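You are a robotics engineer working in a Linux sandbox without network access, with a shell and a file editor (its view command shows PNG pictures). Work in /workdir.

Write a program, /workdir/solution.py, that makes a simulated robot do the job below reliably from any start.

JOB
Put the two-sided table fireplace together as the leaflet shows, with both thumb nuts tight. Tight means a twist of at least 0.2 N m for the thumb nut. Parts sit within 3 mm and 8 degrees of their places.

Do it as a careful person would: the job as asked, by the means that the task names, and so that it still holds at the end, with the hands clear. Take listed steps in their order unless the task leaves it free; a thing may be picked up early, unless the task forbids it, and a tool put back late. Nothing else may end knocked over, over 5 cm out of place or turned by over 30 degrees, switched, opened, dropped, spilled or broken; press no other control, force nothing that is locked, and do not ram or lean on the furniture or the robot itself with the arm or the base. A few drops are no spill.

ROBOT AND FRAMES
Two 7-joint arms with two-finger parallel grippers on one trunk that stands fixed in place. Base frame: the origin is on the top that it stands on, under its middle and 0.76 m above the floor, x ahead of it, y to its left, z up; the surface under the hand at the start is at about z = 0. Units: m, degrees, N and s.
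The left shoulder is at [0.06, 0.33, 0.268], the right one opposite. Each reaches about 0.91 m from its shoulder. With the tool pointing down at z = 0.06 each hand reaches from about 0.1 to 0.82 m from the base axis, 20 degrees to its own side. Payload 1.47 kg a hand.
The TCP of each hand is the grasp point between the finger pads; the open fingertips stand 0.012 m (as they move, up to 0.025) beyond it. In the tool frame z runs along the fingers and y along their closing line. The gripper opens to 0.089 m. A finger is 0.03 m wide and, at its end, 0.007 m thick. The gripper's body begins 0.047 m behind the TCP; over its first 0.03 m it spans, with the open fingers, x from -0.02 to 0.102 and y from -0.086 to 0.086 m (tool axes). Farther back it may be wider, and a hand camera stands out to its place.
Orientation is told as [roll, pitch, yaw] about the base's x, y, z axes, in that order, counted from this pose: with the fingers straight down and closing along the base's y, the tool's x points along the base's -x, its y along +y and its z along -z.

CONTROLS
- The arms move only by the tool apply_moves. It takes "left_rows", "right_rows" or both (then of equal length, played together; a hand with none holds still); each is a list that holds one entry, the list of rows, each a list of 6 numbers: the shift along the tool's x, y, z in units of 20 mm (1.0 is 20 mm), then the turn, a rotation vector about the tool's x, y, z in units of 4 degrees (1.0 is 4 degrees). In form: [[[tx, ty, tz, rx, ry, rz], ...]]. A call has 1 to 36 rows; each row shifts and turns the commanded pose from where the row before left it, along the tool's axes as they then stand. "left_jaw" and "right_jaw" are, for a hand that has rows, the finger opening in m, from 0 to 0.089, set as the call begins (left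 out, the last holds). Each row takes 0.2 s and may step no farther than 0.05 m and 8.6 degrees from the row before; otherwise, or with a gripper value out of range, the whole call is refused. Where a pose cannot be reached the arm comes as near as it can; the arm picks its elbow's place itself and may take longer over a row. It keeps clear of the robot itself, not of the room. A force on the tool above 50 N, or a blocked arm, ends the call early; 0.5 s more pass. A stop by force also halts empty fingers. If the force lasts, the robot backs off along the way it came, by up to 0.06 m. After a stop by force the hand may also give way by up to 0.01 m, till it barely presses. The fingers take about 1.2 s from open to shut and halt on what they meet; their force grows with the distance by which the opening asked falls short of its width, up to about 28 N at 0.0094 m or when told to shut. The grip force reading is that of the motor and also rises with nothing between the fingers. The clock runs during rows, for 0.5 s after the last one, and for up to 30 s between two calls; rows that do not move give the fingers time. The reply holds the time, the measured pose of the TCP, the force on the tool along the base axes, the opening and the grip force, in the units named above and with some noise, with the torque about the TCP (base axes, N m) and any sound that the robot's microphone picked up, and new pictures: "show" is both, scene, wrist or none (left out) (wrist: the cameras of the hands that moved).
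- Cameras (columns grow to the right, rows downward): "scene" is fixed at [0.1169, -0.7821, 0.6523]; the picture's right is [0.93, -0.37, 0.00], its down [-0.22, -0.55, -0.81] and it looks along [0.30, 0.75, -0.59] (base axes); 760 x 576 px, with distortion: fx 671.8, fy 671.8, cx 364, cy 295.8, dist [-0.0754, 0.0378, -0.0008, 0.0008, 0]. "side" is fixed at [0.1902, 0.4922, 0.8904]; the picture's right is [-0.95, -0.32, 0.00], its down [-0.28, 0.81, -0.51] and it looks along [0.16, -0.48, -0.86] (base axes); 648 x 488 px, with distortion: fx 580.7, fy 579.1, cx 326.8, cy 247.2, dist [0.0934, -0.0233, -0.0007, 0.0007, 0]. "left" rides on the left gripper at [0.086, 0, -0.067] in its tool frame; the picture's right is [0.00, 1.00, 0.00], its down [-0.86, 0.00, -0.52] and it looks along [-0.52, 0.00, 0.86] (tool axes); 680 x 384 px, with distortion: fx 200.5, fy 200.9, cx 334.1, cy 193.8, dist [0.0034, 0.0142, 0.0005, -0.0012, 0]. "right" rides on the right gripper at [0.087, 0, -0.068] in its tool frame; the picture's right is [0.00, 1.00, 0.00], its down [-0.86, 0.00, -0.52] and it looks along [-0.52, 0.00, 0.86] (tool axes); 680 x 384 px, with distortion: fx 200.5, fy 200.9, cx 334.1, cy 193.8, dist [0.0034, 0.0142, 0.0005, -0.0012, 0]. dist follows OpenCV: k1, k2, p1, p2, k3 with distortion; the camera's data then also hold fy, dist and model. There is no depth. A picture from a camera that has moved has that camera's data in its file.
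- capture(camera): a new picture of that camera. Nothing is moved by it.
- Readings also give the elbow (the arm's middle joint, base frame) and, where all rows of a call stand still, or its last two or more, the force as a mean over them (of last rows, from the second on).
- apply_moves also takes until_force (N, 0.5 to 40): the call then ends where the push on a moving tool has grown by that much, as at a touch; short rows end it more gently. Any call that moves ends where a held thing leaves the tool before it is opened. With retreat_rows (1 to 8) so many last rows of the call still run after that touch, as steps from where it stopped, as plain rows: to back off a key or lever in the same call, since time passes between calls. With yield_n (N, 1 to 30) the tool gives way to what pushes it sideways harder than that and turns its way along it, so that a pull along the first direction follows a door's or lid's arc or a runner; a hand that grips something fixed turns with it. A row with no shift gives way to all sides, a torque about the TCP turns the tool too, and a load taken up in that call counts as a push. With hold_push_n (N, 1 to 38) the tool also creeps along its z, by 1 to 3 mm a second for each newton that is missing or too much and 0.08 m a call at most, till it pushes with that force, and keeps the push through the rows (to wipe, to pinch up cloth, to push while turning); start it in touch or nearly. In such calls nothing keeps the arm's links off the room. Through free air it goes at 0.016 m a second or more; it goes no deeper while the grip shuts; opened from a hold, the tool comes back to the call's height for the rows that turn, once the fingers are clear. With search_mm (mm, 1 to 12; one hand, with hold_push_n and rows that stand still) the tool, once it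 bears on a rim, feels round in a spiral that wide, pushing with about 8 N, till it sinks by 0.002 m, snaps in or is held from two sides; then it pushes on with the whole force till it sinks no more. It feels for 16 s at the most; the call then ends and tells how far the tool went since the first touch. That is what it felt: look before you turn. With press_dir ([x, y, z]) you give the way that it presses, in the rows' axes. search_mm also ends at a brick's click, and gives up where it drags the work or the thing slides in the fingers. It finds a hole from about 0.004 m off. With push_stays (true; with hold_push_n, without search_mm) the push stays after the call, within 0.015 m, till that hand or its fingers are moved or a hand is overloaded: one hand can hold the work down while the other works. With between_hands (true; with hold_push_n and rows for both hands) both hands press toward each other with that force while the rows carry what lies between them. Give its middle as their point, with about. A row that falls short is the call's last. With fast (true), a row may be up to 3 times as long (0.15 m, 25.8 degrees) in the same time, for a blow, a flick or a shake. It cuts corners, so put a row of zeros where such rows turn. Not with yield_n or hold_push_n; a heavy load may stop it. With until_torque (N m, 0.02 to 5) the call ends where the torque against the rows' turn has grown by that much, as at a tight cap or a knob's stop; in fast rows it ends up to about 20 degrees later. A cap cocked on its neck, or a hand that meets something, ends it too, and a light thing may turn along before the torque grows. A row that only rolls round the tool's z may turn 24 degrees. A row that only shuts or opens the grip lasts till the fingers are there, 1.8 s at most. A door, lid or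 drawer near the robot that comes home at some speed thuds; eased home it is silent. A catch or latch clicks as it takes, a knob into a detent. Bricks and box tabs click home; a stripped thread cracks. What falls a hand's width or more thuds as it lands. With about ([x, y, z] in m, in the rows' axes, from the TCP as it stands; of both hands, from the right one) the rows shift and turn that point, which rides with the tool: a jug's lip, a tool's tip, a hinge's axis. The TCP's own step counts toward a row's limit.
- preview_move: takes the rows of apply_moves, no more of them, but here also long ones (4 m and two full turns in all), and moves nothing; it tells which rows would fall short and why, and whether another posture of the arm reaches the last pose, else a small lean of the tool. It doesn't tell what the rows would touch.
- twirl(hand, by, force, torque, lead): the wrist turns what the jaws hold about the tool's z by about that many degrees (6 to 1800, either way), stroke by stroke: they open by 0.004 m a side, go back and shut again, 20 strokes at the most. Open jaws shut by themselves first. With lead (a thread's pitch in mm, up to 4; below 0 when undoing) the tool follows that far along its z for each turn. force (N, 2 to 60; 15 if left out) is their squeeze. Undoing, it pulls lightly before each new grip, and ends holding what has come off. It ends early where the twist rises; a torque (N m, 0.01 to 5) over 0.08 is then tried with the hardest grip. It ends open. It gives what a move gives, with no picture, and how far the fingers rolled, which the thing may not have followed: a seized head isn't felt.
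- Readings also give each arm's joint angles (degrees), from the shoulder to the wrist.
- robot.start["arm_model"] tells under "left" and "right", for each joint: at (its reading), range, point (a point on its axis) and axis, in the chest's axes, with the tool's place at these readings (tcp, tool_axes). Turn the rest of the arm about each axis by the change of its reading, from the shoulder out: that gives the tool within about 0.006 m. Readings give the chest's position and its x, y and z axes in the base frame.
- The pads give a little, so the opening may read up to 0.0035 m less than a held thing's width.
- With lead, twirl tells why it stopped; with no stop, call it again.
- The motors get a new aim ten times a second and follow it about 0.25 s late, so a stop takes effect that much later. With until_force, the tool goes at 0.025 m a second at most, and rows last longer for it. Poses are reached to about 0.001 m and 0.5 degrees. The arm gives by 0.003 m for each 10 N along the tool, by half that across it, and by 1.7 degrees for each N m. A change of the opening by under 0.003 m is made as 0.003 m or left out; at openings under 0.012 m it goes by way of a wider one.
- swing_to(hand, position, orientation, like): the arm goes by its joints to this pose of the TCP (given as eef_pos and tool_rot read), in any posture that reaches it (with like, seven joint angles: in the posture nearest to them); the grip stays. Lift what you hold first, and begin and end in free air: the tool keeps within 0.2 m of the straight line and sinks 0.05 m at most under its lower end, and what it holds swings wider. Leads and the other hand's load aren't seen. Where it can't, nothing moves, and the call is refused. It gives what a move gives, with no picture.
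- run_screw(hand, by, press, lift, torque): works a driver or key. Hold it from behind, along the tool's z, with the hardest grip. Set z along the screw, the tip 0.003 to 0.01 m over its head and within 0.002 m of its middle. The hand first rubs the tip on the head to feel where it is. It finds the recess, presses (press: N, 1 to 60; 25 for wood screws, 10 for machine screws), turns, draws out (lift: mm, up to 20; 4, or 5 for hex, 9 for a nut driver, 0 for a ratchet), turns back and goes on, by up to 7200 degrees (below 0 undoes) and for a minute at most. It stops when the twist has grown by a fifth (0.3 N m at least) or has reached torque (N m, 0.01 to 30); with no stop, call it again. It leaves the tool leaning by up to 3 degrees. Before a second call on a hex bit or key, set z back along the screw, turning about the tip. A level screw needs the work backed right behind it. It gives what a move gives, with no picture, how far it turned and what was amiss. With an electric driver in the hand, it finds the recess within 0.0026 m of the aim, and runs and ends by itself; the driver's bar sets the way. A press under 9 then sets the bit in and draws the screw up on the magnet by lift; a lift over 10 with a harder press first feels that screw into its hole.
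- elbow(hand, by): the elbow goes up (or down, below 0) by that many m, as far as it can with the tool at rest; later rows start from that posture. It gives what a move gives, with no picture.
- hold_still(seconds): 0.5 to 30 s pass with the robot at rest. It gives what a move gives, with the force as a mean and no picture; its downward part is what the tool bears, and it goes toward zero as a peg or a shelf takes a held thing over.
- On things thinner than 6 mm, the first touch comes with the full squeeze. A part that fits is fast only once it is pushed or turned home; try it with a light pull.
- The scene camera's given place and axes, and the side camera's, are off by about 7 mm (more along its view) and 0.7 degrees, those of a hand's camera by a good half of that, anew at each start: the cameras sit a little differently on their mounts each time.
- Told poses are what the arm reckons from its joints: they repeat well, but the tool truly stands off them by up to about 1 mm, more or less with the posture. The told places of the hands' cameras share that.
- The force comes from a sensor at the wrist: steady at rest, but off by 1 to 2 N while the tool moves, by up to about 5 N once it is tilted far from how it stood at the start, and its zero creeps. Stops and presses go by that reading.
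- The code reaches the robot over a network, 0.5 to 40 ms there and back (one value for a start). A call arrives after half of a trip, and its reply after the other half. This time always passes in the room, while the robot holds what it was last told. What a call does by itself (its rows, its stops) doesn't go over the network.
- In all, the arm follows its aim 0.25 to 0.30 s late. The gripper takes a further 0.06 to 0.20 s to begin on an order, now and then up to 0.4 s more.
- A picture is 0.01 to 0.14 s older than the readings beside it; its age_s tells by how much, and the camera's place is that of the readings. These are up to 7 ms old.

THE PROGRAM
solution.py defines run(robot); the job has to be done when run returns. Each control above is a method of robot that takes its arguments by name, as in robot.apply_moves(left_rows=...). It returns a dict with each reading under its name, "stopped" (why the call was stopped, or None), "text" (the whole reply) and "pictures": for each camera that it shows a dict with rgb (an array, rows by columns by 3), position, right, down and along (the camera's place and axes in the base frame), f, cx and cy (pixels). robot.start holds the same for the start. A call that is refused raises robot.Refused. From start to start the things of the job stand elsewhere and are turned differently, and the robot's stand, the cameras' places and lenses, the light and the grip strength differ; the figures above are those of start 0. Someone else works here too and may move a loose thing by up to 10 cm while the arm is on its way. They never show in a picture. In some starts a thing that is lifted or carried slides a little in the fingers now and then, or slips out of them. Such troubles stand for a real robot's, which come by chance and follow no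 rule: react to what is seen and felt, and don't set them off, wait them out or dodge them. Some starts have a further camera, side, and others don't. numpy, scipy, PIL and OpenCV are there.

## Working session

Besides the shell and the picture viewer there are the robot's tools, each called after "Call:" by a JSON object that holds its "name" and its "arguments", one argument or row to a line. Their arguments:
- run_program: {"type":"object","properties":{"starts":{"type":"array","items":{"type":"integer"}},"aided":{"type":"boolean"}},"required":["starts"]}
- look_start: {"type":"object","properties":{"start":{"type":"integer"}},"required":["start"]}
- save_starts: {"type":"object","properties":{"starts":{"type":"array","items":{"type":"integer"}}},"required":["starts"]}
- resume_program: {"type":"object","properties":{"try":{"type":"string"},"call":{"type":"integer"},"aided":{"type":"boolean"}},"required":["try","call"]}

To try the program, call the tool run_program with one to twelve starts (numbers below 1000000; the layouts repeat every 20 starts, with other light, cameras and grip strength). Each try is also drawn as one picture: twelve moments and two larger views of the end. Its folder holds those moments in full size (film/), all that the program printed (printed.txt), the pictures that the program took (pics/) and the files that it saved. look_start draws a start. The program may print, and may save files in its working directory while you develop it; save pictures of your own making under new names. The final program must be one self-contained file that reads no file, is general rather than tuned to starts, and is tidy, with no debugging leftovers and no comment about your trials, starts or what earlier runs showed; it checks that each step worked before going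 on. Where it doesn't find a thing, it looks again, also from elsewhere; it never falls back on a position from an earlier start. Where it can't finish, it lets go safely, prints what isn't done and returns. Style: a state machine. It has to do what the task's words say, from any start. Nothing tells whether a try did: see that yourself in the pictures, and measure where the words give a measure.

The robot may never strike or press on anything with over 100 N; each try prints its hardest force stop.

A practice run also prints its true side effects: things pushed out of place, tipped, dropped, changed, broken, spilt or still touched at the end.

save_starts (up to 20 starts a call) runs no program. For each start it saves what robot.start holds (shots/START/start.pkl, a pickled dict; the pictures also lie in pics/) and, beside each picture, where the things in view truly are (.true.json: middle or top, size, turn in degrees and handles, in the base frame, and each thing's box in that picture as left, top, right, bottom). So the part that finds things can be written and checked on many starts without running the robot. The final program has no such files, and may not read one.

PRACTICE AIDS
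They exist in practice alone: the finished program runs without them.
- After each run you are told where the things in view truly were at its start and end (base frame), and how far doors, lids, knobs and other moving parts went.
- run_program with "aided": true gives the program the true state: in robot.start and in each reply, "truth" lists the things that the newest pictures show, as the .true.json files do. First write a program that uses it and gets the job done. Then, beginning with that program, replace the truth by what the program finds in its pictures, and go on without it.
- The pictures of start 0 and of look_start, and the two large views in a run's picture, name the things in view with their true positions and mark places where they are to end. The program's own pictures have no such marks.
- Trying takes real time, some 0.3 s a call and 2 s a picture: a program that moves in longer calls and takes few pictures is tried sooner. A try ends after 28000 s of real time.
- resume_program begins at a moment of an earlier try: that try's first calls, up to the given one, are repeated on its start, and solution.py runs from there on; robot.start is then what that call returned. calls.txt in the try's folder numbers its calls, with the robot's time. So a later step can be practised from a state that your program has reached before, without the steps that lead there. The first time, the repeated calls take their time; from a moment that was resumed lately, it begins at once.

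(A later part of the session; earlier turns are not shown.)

Call:
{"name": "run_program", "arguments": {
  "starts": [83,67,68,69,70]
}}

```text
start 83: the program ran to its end; ended at 1356 s after 559 calls; force stops 0; side effects: none; picture: runs/053_start83/film.png
truly, at the start (base frame, m): burner middle [0.458, 0.183, 0.035], turned -88.0 degrees; brown log middle [0.516, 0.183, 0.014], turned -92.0 degrees; white log middle [0.295, -0.27, 0.014], turned 0.0 degrees; sandstone block middle [0.26, 0.231, 0.023], turned -2.0 degrees; sandstone block middle [0.4, 0.135, 0.023], turned -1.0 degrees; slate block middle [0.26, 0.135, 0.023], turned 0.0 degrees; slate block middle [0.33, 0.231, 0.023], turned 1.0 degrees; sandstone block middle [0.4, 0.231, 0.023], turned 2.0 degrees; sandstone block middle [0.329, 0.115, 0.023], turned -41.0 degrees; glass pane middle [0.465, -0.265, 0.066], turned 0.0 degrees; glass pane middle [0.465, -0.307, 0.066], turned 0.0 degrees; fireplace hood middle [0.39, -0.405, 0.029], turned 0.0 degrees; thumb nut middle [0.291, -0.329, 0.013], turned -80.0 degrees; thumb nut middle [0.357, -0.315, 0.013], turned 84.0 degrees; fireplace plinth middle [0.42, -0.085, 0.078], turned -90.0 degrees; fireplace parts tray middle [0.39, -0.353, 0.012], turned -90.0 degrees
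truly, at the end (base frame, m): burner middle [0.42, -0.085, 0.05], turned -90.0 degrees; brown log middle [0.42, -0.084, 0.059], turned -90.0 degrees; white log middle [0.42, -0.085, 0.077], turned -90.0 degrees; sandstone block middle [0.42, 0.015, 0.126], turned 90.0 degrees; sandstone block middle [0.42, -0.184, 0.054], turned 90.0 degrees; slate block middle [0.421, 0.015, 0.09], turned 90.0 degrees; slate block middle [0.421, -0.185, 0.09], turned 91.0 degrees; sandstone block middle [0.42, 0.015, 0.054], turned 90.0 degrees; sandstone block middle [0.421, -0.185, 0.126], turned 90.0 degrees; glass pane middle [0.38, -0.084, 0.081], turned 90.0 degrees; glass pane middle [0.46, -0.085, 0.081], turned 90.0 degrees; fireplace hood middle [0.421, -0.086, 0.168], turned -90.0 degrees; thumb nut middle [0.42, 0.015, 0.156], turned 61.0 degrees; thumb nut middle [0.42, -0.185, 0.156], turned -152.0 degrees; kettle lid middle [0.534, 0.396, 0.215], turned to -0.0 degrees (shut 0.0, open 82.0); water jug middle [0.29, 0.47, 0.105], turned 110.0 degrees
truly, parts that move: kettle lid turns from 0 (shut) to 82 (open) degrees: -0 at the start, -0 to -0 on the way, -0 at the end
level_off: the glass pane does not go in at both ends
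The fireplace is put together and both nuts are tight.

start 67: the program ran to its end; ended at 1284 s after 558 calls; force stops 0; side effects: none; picture: runs/053_start67/film.png
truly, at the start (base frame, m): burner middle [0.408, 0.233, 0.035], turned -88.0 degrees; brown log middle [0.464, 0.264, 0.014], turned 77.0 degrees; white log middle [0.245, -0.22, 0.014], turned 0.0 degrees; sandstone block middle [0.21, 0.281, 0.023], turned -2.0 degrees; sandstone block middle [0.35, 0.185, 0.023], turned -1.0 degrees; slate block middle [0.213, 0.159, 0.023], turned -176.0 degrees; slate block middle [0.28, 0.281, 0.023], turned 1.0 degrees; sandstone block middle [0.35, 0.281, 0.023], turned 2.0 degrees; sandstone block middle [0.28, 0.185, 0.023], turned 3.0 degrees; glass pane middle [0.415, -0.216, 0.066], turned 0.0 degrees; glass pane middle [0.415, -0.258, 0.066], turned 0.0 degrees; fireplace hood middle [0.34, -0.355, 0.029], turned 0.0 degrees; thumb nut middle [0.212, -0.269, 0.013], turned 90.0 degrees; thumb nut middle [0.282, -0.269, 0.013], turned 90.0 degrees; kettle lid middle [0.484, 0.446, 0.215], turned to -0.0 degrees (shut 0.0, open 82.0); kettle middle [0.457, 0.453, 0.114], turned 165.0 degrees
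truly, at the end (base frame, m): burner middle [0.37, -0.035, 0.05], turned -90.0 degrees; brown log middle [0.371, -0.035, 0.059], turned 90.0 degrees; white log middle [0.37, -0.035, 0.077], turned -90.0 degrees; sandstone block middle [0.37, 0.065, 0.126], turned 89.0 degrees; sandstone block middle [0.37, 0.065, 0.054], turned 90.0 degrees; slate block middle [0.37, -0.135, 0.09], turned -90.0 degrees; slate block middle [0.37, 0.065, 0.09], turned 90.0 degrees; sandstone block middle [0.369, -0.135, 0.054], turned 90.0 degrees; sandstone block middle [0.37, -0.135, 0.126], turned 90.0 degrees; glass pane middle [0.33, -0.036, 0.081], turned -90.0 degrees; glass pane middle [0.413, -0.035, 0.081], turned -90.0 degrees; fireplace hood middle [0.37, -0.036, 0.168], turned -90.0 degrees; thumb nut middle [0.37, 0.065, 0.156], turned -22.0 degrees; thumb nut middle [0.37, -0.135, 0.156], turned -152.0 degrees; kettle lid middle [0.484, 0.446, 0.215], turned to -0.0 degrees (shut 0.0, open 82.0); water jug middle [0.24, 0.52, 0.105], turned 110.0 degrees
truly, parts that move: kettle lid turns from 0 (shut) to 82 (open) degrees: -0 at the start, -0 to -0 on the way, -0 at the end
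The fireplace is put together and both nuts are tight.

start 68: the program ran to its end; ended at 1312 s after 580 calls; force stops 0; side effects: none; picture: runs/053_start68/film.png
truly, at the start (base frame, m): burner middle [0.462, 0.169, 0.035], turned -102.0 degrees; brown log middle [0.516, 0.183, 0.014], turned -92.0 degrees; white log middle [0.293, -0.272, 0.014], turned -2.0 degrees; sandstone block middle [0.26, 0.231, 0.023], turned -2.0 degrees; sandstone block middle [0.4, 0.135, 0.023], turned -1.0 degrees; slate block middle [0.26, 0.135, 0.023], turned 0.0 degrees; slate block middle [0.33, 0.231, 0.023], turned 1.0 degrees; sandstone block middle [0.4, 0.231, 0.023], turned 2.0 degrees; sandstone block middle [0.33, 0.135, 0.023], turned 3.0 degrees; glass pane middle [0.463, -0.274, 0.066], turned -2.0 degrees; glass pane middle [0.462, -0.316, 0.066], turned -2.0 degrees; fireplace hood middle [0.383, -0.41, 0.029], turned -2.0 degrees; thumb nut middle [0.258, -0.319, 0.013], turned 88.0 degrees; thumb nut middle [0.328, -0.322, 0.013], turned 88.0 degrees; kettle lid middle [0.534, 0.396, 0.215], turned to -0.0 degrees (shut 0.0, open 82.0); fireplace parts tray middle [0.39, 0.183, 0.006], turned -90.0 degrees
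truly, at the end (base frame, m): burner middle [0.421, -0.085, 0.05], turned -90.0 degrees; brown log middle [0.421, -0.085, 0.059], turned -90.0 degrees; white log middle [0.421, -0.084, 0.077], turned -90.0 degrees; sandstone block middle [0.421, 0.015, 0.126], turned 90.0 degrees; sandstone block middle [0.42, -0.185, 0.054], turned 90.0 degrees; slate block middle [0.421, 0.015, 0.09], turned 90.0 degrees; slate block middle [0.421, -0.185, 0.09], turned 90.0 degrees; sandstone block middle [0.42, 0.015, 0.054], turned 90.0 degrees; sandstone block middle [0.421, -0.184, 0.126], turned 90.0 degrees; glass pane middle [0.381, -0.085, 0.081], turned 90.0 degrees; glass pane middle [0.463, -0.085, 0.081], turned 90.0 degrees; fireplace hood middle [0.421, -0.084, 0.168], turned 90.0 degrees; thumb nut middle [0.42, 0.015, 0.156], turned -152.0 degrees; thumb nut middle [0.42, -0.185, 0.156], turned 146.0 degrees; kettle lid middle [0.534, 0.396, 0.215], turned to -0.0 degrees (shut 0.0, open 82.0); water jug middle [0.29, 0.47, 0.105], turned 110.0 degrees
truly, parts that move: kettle lid turns from 0 (shut) to 82 (open) degrees: -0 at the start, -0 to -0 on the way, -0 at the end
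carry: the right hand did not get where it was sent (stopped in row 1 (right hand): the held thing left the tool; the commanded pose is now the measured one)
The fireplace is put together and both nuts are tight.

start 69: the program ran to its end; ended at 1339 s after 577 calls; force stops 0; side effects: none; picture: runs/053_start69/film.png
truly, at the start (base frame, m): burner middle [0.408, 0.233, 0.035], turned -88.0 degrees; brown log middle [0.466, 0.233, 0.014], turned -92.0 degrees; white log middle [0.245, -0.22, 0.014], turned 0.0 degrees; sandstone block middle [0.21, 0.281, 0.023], turned -2.0 degrees; sandstone block middle [0.35, 0.185, 0.023], turned -1.0 degrees; slate block middle [0.21, 0.185, 0.023], turned 0.0 degrees; slate block middle [0.273, 0.274, 0.023], turned 92.0 degrees; sandstone block middle [0.35, 0.281, 0.023], turned 2.0 degrees; sandstone block middle [0.28, 0.185, 0.023], turned 3.0 degrees; glass pane middle [0.415, -0.216, 0.066], turned 0.0 degrees; glass pane middle [0.415, -0.258, 0.066], turned 0.0 degrees; fireplace hood middle [0.34, -0.355, 0.029], turned 0.0 degrees; thumb nut middle [0.212, -0.269, 0.013], turned 90.0 degrees; thumb nut middle [0.282, -0.269, 0.013], turned 90.0 degrees; kettle lid middle [0.484, 0.446, 0.215], turned to -0.0 degrees (shut 0.0, open 82.0); fireplace plinth middle [0.37, -0.035, 0.078], turned -90.0 degrees
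truly, at the end (base frame, m): burner middle [0.37, -0.035, 0.05], turned -90.0 degrees; brown log middle [0.37, -0.035, 0.059], turned -90.0 degrees; white log middle [0.37, -0.035, 0.077], turned -90.0 degrees; sandstone block middle [0.37, 0.065, 0.126], turned 89.0 degrees; sandstone block middle [0.37, -0.135, 0.054], turned 90.0 degrees; slate block middle [0.371, 0.065, 0.09], turned 90.0 degrees; slate block middle [0.37, -0.135, 0.09], turned -91.0 degrees; sandstone block middle [0.37, 0.065, 0.054], turned 90.0 degrees; sandstone block middle [0.37, -0.135, 0.126], turned 90.0 degrees; glass pane middle [0.33, -0.034, 0.081], turned -90.0 degrees; glass pane middle [0.41, -0.034, 0.081], turned -90.0 degrees; fireplace hood middle [0.37, -0.035, 0.168], turned -90.0 degrees; thumb nut middle [0.37, 0.065, 0.156], turned -19.0 degrees; thumb nut middle [0.37, -0.135, 0.156], turned 165.0 degrees; kettle lid middle [0.484, 0.446, 0.215], turned to -0.0 degrees (shut 0.0, open 82.0); water jug middle [0.24, 0.52, 0.105], turned 110.0 degrees
truly, parts that move: kettle lid turns from 0 (shut) to 82 (open) degrees: -0 at the start, -0 to -0 on the way, -0 at the end
The fireplace is put together and both nuts are tight.

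start 70: the program ran to its end; ended at 1374 s after 569 calls; force stops 0; side effects: none; picture: runs/053_start70/film.png
truly, at the start (base frame, m): burner middle [0.473, 0.329, 0.035], turned -89.0 degrees; brown log middle [0.516, 0.333, 0.014], turned -92.0 degrees; white log middle [0.295, -0.12, 0.014], turned 0.0 degrees; sandstone block middle [0.26, 0.381, 0.023], turned -2.0 degrees; sandstone block middle [0.4, 0.285, 0.023], turned -1.0 degrees; slate block middle [0.26, 0.285, 0.023], turned 0.0 degrees; slate block middle [0.33, 0.381, 0.023], turned 1.0 degrees; sandstone block middle [0.4, 0.381, 0.023], turned 2.0 degrees; sandstone block middle [0.33, 0.285, 0.023], turned 3.0 degrees; glass pane middle [0.465, -0.116, 0.066], turned 0.0 degrees; glass pane middle [0.465, -0.158, 0.066], turned 0.0 degrees; fireplace hood middle [0.39, -0.255, 0.029], turned 0.0 degrees; thumb nut middle [0.262, -0.169, 0.013], turned 90.0 degrees; thumb nut middle [0.332, -0.169, 0.013], turned 90.0 degrees; kettle lid middle [0.534, 0.546, 0.215], turned to -0.0 degrees (shut 0.0, open 82.0); kettle middle [0.507, 0.553, 0.114], turned 165.0 degrees
truly, at the end (base frame, m): burner middle [0.42, 0.065, 0.05], turned -90.0 degrees; brown log middle [0.419, 0.065, 0.059], turned -90.0 degrees; white log middle [0.42, 0.065, 0.077], turned 90.0 degrees; sandstone block middle [0.42, 0.165, 0.126], turned 90.0 degrees; sandstone block middle [0.42, -0.035, 0.054], turned 90.0 degrees; slate block middle [0.419, 0.165, 0.09], turned 90.0 degrees; slate block middle [0.419, -0.035, 0.09], turned 90.0 degrees; sandstone block middle [0.42, 0.165, 0.054], turned 91.0 degrees; sandstone block middle [0.42, -0.035, 0.126], turned 90.0 degrees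; glass pane middle [0.46, 0.066, 0.081], turned -90.0 degrees; glass pane middle [0.38, 0.064, 0.081], turned -90.0 degrees; fireplace hood middle [0.419, 0.065, 0.168], turned -90.0 degrees; thumb nut middle [0.42, -0.035, 0.156], turned -169.0 degrees; thumb nut middle [0.42, 0.165, 0.156], turned 69.0 degrees; water jug middle [0.29, 0.62, 0.105], turned 110.0 degrees; kettle lid middle [0.534, 0.546, 0.215], turned to -0.0 degrees (shut 0.0, open 82.0)
truly, parts that move: kettle lid turns from 0 (shut) to 82 (open) degrees: -0 at the start, -0 to -0 on the way, -0 at the end
The fireplace is put together and both nuts are tight.
```

```bash
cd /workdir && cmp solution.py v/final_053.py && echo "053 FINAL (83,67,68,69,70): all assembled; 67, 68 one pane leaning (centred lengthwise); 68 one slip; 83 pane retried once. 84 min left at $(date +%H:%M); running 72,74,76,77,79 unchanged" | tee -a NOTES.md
```

```text
053 FINAL (83,67,68,69,70): all assembled; 67, 68 one pane leaning (centred lengthwise); 68 one slip; 83 pane retried once. 84 min left at 20:43; running 72,74,76,77,79 unchanged
```

Call:
{"name": "run_program", "arguments": {
  "starts": [72,74,76,77,79]
}}

```text
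start 72: the program ran to its end; ended at 1658 s after 641 calls; force stops 0; side effects: none; picture: runs/054_start72/film.png
truly, at the start (base frame, m): burner middle [0.458, 0.133, 0.035], turned -88.0 degrees; brown log middle [0.516, 0.133, 0.014], turned -92.0 degrees; white log middle [0.295, -0.32, 0.014], turned 0.0 degrees; sandstone block middle [0.258, 0.205, 0.023], turned -174.0 degrees; sandstone block middle [0.4, 0.085, 0.023], turned -1.0 degrees; slate block middle [0.26, 0.085, 0.023], turned 0.0 degrees; slate block middle [0.325, 0.208, 0.023], turned 0.0 degrees; sandstone block middle [0.4, 0.181, 0.023], turned 2.0 degrees; sandstone block middle [0.33, 0.085, 0.023], turned 3.0 degrees; glass pane middle [0.465, -0.315, 0.066], turned 0.0 degrees; glass pane middle [0.465, -0.357, 0.066], turned 0.0 degrees; fireplace hood middle [0.39, -0.455, 0.029], turned 0.0 degrees; thumb nut middle [0.262, -0.369, 0.013], turned 90.0 degrees; thumb nut middle [0.332, -0.369, 0.013], turned 90.0 degrees; kettle lid middle [0.534, 0.346, 0.215], turned to -0.0 degrees (shut 0.0, open 82.0); fireplace parts tray middle [0.39, 0.133, 0.006], turned -90.0 degrees
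truly, at the end (base frame, m): burner middle [0.42, -0.135, 0.05], turned -90.0 degrees; brown log middle [0.419, -0.134, 0.059], turned -90.0 degrees; white log middle [0.42, -0.135, 0.077], turned -90.0 degrees; sandstone block middle [0.419, -0.035, 0.126], turned -90.0 degrees; sandstone block middle [0.419, -0.035, 0.054], turned 90.0 degrees; slate block middle [0.42, -0.235, 0.09], turned 90.0 degrees; slate block middle [0.419, -0.035, 0.09], turned 90.0 degrees; sandstone block middle [0.42, -0.235, 0.054], turned 90.0 degrees; sandstone block middle [0.42, -0.235, 0.126], turned 90.0 degrees; glass pane middle [0.38, -0.134, 0.081], turned 90.0 degrees; glass pane middle [0.46, -0.135, 0.081], turned 90.0 degrees; fireplace hood middle [0.419, -0.135, 0.168], turned -90.0 degrees; thumb nut middle [0.42, -0.035, 0.156], turned -172.0 degrees; thumb nut middle [0.42, -0.235, 0.156], turned 101.0 degrees; kettle lid middle [0.534, 0.346, 0.215], turned to -0.0 degrees (shut 0.0, open 82.0); water jug middle [0.29, 0.42, 0.105], turned 110.0 degrees
truly, parts that move: kettle lid turns from 0 (shut) to 82 (open) degrees: -0 at the start, -0 to -0 on the way, -0 at the end
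carry: the left hand did not get where it was sent (stopped in row 4 (left hand): the held thing left the tool; the commanded pose is now the measured one)
align: the sandstone block sits badly in the hand
The fireplace is put together and both nuts are tight.

start 74: the program ran to its end; ended at 1223 s after 523 calls; force stops 0; side effects: none; picture: runs/054_start74/film.png
truly, at the start (base frame, m): burner middle [0.458, 0.233, 0.035], turned -88.0 degrees; brown log middle [0.516, 0.233, 0.014], turned -92.0 degrees; white log middle [0.295, -0.22, 0.014], turned 0.0 degrees; sandstone block middle [0.26, 0.281, 0.023], turned -2.0 degrees; sandstone block middle [0.4, 0.185, 0.023], turned -1.0 degrees; slate block middle [0.26, 0.185, 0.023], turned 0.0 degrees; slate block middle [0.33, 0.281, 0.023], turned 1.0 degrees; sandstone block middle [0.4, 0.281, 0.023], turned 2.0 degrees; sandstone block middle [0.33, 0.185, 0.023], turned 3.0 degrees; glass pane middle [0.465, -0.215, 0.066], turned 0.0 degrees; glass pane middle [0.465, -0.257, 0.066], turned 0.0 degrees; fireplace hood middle [0.39, -0.355, 0.029], turned 0.0 degrees; thumb nut middle [0.357, -0.265, 0.013], turned 166.0 degrees; thumb nut middle [0.305, -0.266, 0.013], turned -11.0 degrees; fireplace parts tray middle [0.39, 0.233, 0.006], turned -90.0 degrees; kettle lid middle [0.534, 0.446, 0.215], turned to -0.0 degrees (shut 0.0, open 82.0)
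truly, at the end (base frame, m): burner middle [0.42, -0.035, 0.05], turned -90.0 degrees; brown log middle [0.419, -0.035, 0.059], turned -90.0 degrees; white log middle [0.419, -0.035, 0.077], turned 90.0 degrees; sandstone block middle [0.42, 0.065, 0.126], turned 90.0 degrees; sandstone block middle [0.42, 0.065, 0.054], turned 90.0 degrees; slate block middle [0.42, -0.135, 0.09], turned 90.0 degrees; slate block middle [0.42, 0.065, 0.09], turned 90.0 degrees; sandstone block middle [0.42, -0.135, 0.054], turned 90.0 degrees; sandstone block middle [0.42, -0.135, 0.126], turned 90.0 degrees; glass pane middle [0.459, -0.035, 0.081], turned -90.0 degrees; glass pane middle [0.38, -0.035, 0.081], turned 90.0 degrees; fireplace hood middle [0.42, -0.036, 0.168], turned -90.0 degrees; thumb nut middle [0.42, 0.065, 0.156], turned -62.0 degrees; thumb nut middle [0.42, -0.135, 0.156], turned 40.0 degrees; kettle lid middle [0.534, 0.446, 0.215], turned to -0.0 degrees (shut 0.0, open 82.0); water jug middle [0.29, 0.52, 0.105], turned 110.0 degrees
truly, parts that move: kettle lid turns from 0 (shut) to 82 (open) degrees: -0 at the start, -0 to -0 on the way, -0 at the end
The fireplace is put together and both nuts are tight.

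start 76: the program ran to its end; ended at 1282 s after 535 calls; force stops 0; side effects: none; picture: runs/054_start76/film.png
truly, at the start (base frame, m): burner middle [0.458, 0.283, 0.035], turned -88.0 degrees; brown log middle [0.516, 0.283, 0.014], turned -92.0 degrees; white log middle [0.293, -0.166, 0.014], turned -3.0 degrees; sandstone block middle [0.26, 0.331, 0.023], turned -2.0 degrees; sandstone block middle [0.4, 0.235, 0.023], turned -1.0 degrees; slate block middle [0.26, 0.235, 0.023], turned 0.0 degrees; slate block middle [0.33, 0.331, 0.023], turned 1.0 degrees; sandstone block middle [0.4, 0.331, 0.023], turned 2.0 degrees; sandstone block middle [0.33, 0.235, 0.023], turned 3.0 degrees; glass pane middle [0.463, -0.171, 0.066], turned -3.0 degrees; glass pane middle [0.46, -0.213, 0.066], turned -3.0 degrees; fireplace hood middle [0.38, -0.306, 0.029], turned -3.0 degrees; thumb nut middle [0.241, -0.211, 0.013], turned -173.0 degrees; thumb nut middle [0.327, -0.217, 0.013], turned 87.0 degrees; kettle lid middle [0.534, 0.496, 0.215], turned to -0.0 degrees (shut 0.0, open 82.0); kettle middle [0.507, 0.503, 0.114], turned 165.0 degrees
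truly, at the end (base frame, m): burner middle [0.42, 0.015, 0.05], turned -90.0 degrees; brown log middle [0.42, 0.014, 0.059], turned -90.0 degrees; white log middle [0.421, 0.015, 0.077], turned 90.0 degrees; sandstone block middle [0.42, 0.115, 0.126], turned 90.0 degrees; sandstone block middle [0.42, 0.115, 0.054], turned 90.0 degrees; slate block middle [0.42, 0.115, 0.09], turned -90.0 degrees; slate block middle [0.42, -0.085, 0.09], turned 90.0 degrees; sandstone block middle [0.42, -0.085, 0.126], turned 90.0 degrees; sandstone block middle [0.419, -0.085, 0.054], turned 90.0 degrees; glass pane middle [0.38, 0.015, 0.081], turned -90.0 degrees; glass pane middle [0.46, 0.015, 0.081], turned -90.0 degrees; fireplace hood middle [0.419, 0.015, 0.168], turned -90.0 degrees; thumb nut middle [0.42, 0.115, 0.156], turned 42.0 degrees; thumb nut middle [0.42, -0.085, 0.156], turned -154.0 degrees; kettle lid middle [0.534, 0.496, 0.215], turned to -0.0 degrees (shut 0.0, open 82.0); water jug middle [0.29, 0.57, 0.105], turned 110.0 degrees
truly, parts that move: kettle lid turns from 0 (shut) to 82 (open) degrees: -0 at the start, -0 to -0 on the way, -0 at the end
The fireplace is put together and both nuts are tight.

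start 77: the program ran to its end; ended at 1377 s after 575 calls; force stops 0; side effects: none; picture: runs/054_start77/film.png
truly, at the start (base frame, m): burner middle [0.383, 0.222, 0.035], turned -89.0 degrees; brown log middle [0.441, 0.221, 0.014], turned -93.0 degrees; white log middle [0.245, -0.22, 0.014], turned 0.0 degrees; sandstone block middle [0.186, 0.273, 0.023], turned -3.0 degrees; sandstone block middle [0.324, 0.175, 0.023], turned -2.0 degrees; slate block middle [0.184, 0.177, 0.023], turned -1.0 degrees; slate block middle [0.258, 0.286, 0.023], turned 156.0 degrees; sandstone block middle [0.326, 0.271, 0.023], turned 1.0 degrees; sandstone block middle [0.254, 0.176, 0.023], turned 2.0 degrees; glass pane middle [0.415, -0.216, 0.066], turned 0.0 degrees; glass pane middle [0.415, -0.258, 0.066], turned 0.0 degrees; fireplace hood middle [0.34, -0.355, 0.029], turned 0.0 degrees; thumb nut middle [0.212, -0.269, 0.013], turned 90.0 degrees; thumb nut middle [0.282, -0.269, 0.013], turned 90.0 degrees; kettle lid middle [0.484, 0.446, 0.215], turned to -0.0 degrees (shut 0.0, open 82.0); fireplace plinth middle [0.37, -0.035, 0.078], turned -90.0 degrees
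truly, at the end (base frame, m): burner middle [0.37, -0.035, 0.05], turned -90.0 degrees; brown log middle [0.37, -0.034, 0.059], turned -90.0 degrees; white log middle [0.37, -0.035, 0.077], turned -90.0 degrees; sandstone block middle [0.37, 0.065, 0.126], turned 90.0 degrees; sandstone block middle [0.37, -0.136, 0.054], turned 90.0 degrees; slate block middle [0.369, -0.135, 0.09], turned -90.0 degrees; slate block middle [0.37, 0.065, 0.09], turned 90.0 degrees; sandstone block middle [0.37, -0.135, 0.126], turned 90.0 degrees; sandstone block middle [0.37, 0.065, 0.054], turned -90.0 degrees; glass pane middle [0.33, -0.036, 0.081], turned -90.0 degrees; glass pane middle [0.413, -0.036, 0.081], turned -90.0 degrees; fireplace hood middle [0.37, -0.035, 0.168], turned -90.0 degrees; thumb nut middle [0.37, 0.065, 0.156], turned 145.0 degrees; thumb nut middle [0.37, -0.135, 0.156], turned 175.0 degrees; kettle lid middle [0.484, 0.446, 0.215], turned to -0.0 degrees (shut 0.0, open 82.0); water jug middle [0.24, 0.52, 0.105], turned 110.0 degrees
truly, parts that move: kettle lid turns from 0 (shut) to 82 (open) degrees: -0 at the start, -0 to -0 on the way, -0 at the end
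The fireplace is put together and both nuts are tight.

start 79: the program ran to its end; ended at 1520 s after 647 calls; force stops 0; side effects: none; picture: runs/054_start79/film.png
truly, at the start (base frame, m): burner middle [0.408, 0.233, 0.035], turned -88.0 degrees; brown log middle [0.466, 0.233, 0.014], turned -92.0 degrees; white log middle [0.245, -0.22, 0.014], turned 0.0 degrees; sandstone block middle [0.21, 0.281, 0.023], turned -2.0 degrees; sandstone block middle [0.35, 0.185, 0.023], turned -1.0 degrees; slate block middle [0.21, 0.185, 0.023], turned 0.0 degrees; slate block middle [0.28, 0.281, 0.023], turned 1.0 degrees; sandstone block middle [0.35, 0.281, 0.023], turned 2.0 degrees; sandstone block middle [0.28, 0.185, 0.023], turned 3.0 degrees; glass pane middle [0.415, -0.216, 0.066], turned 0.0 degrees; glass pane middle [0.415, -0.258, 0.066], turned 0.0 degrees; fireplace hood middle [0.34, -0.355, 0.029], turned 0.0 degrees; thumb nut middle [0.212, -0.269, 0.013], turned 90.0 degrees; thumb nut middle [0.282, -0.269, 0.013], turned 90.0 degrees; kettle lid middle [0.484, 0.446, 0.215], turned to -0.0 degrees (shut 0.0, open 82.0); kettle middle [0.457, 0.453, 0.114], turned 165.0 degrees
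truly, at the end (base frame, m): burner middle [0.37, -0.035, 0.05], turned -90.0 degrees; brown log middle [0.37, -0.035, 0.059], turned -90.0 degrees; white log middle [0.37, -0.035, 0.077], turned -90.0 degrees; sandstone block middle [0.37, 0.066, 0.126], turned 90.0 degrees; sandstone block middle [0.37, -0.135, 0.126], turned 90.0 degrees; slate block middle [0.371, 0.065, 0.09], turned 90.0 degrees; slate block middle [0.37, -0.135, 0.09], turned 90.0 degrees; sandstone block middle [0.369, -0.136, 0.054], turned 90.0 degrees; sandstone block middle [0.37, 0.065, 0.054], turned 90.0 degrees; glass pane middle [0.333, -0.036, 0.081], turned -90.0 degrees; glass pane middle [0.41, -0.035, 0.081], turned -90.0 degrees; fireplace hood middle [0.37, -0.034, 0.168], turned -90.0 degrees; thumb nut middle [0.37, 0.065, 0.156], turned -169.0 degrees; thumb nut middle [0.37, -0.135, 0.156], turned -180.0 degrees; kettle lid middle [0.484, 0.446, 0.215], turned to -0.0 degrees (shut 0.0, open 82.0); water jug middle [0.24, 0.52, 0.105], turned 110.0 degrees
truly, parts that move: kettle lid turns from 0 (shut) to 82 (open) degrees: -0 at the start, -0 to -0 on the way, -0 at the end
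carry: the left hand did not get where it was sent (stopped in row 4 (left hand): the held thing left the tool; the commanded pose is now the measured one)
The fireplace is put together and both nuts are tight.
```

```bash
cd /workdir && cmp solution.py v/final_053.py && cmp solution.py runs/054_start77/solution.py && echo "solution.py is the tested file"; grep -n -E "open\(|pickle|truth|imwrite|\.save\(|np\.load" solution.py; grep -n -E "^(import|from) |print\(" solution.py; grep -c . runs/05[34]_start*/printed.txt
```

```text
solution.py is the tested file
7:import itertools
8:from collections import Counter, namedtuple
10:import cv2
11:import numpy as np
12:from scipy.spatial.transform import Rotation
1235:            print(f"{state.__name__}: {trouble}")
1820:        print("Not done: " + ", ".join(left) if left else "The fireplace is put together and both nuts are tight.")
runs/053_start67/printed.txt:1
runs/053_start68/printed.txt:2
runs/053_start69/printed.txt:1
runs/053_start70/printed.txt:1
runs/053_start83/printed.txt:2
runs/054_start72/printed.txt:3
runs/054_start74/printed.txt:1
runs/054_start76/printed.txt:1
runs/054_start77/printed.txt:1
runs/054_start79/printed.txt:2
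```

View /workdir/runs/054_start77/film.png

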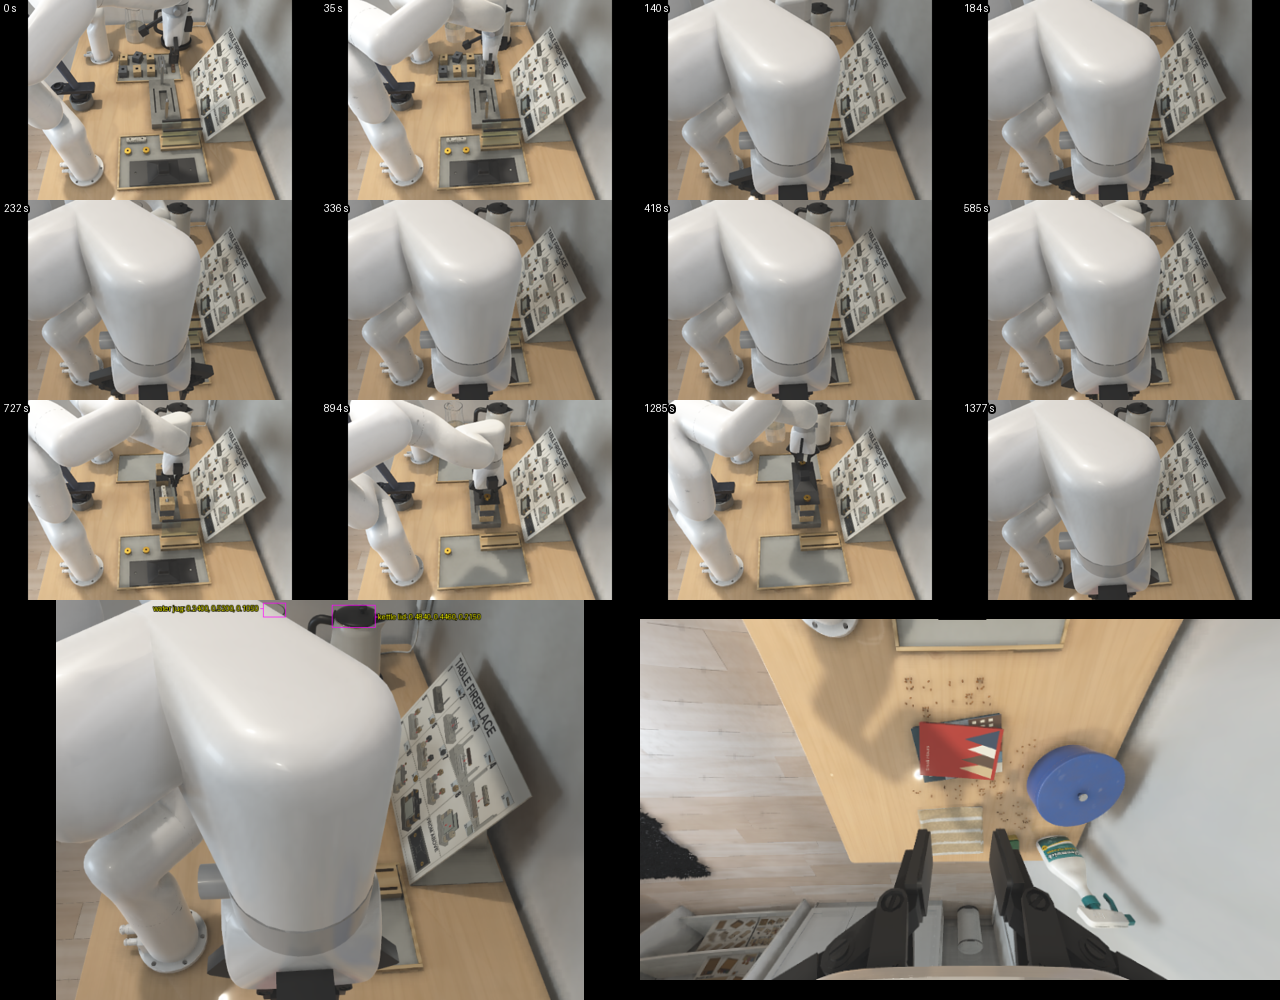

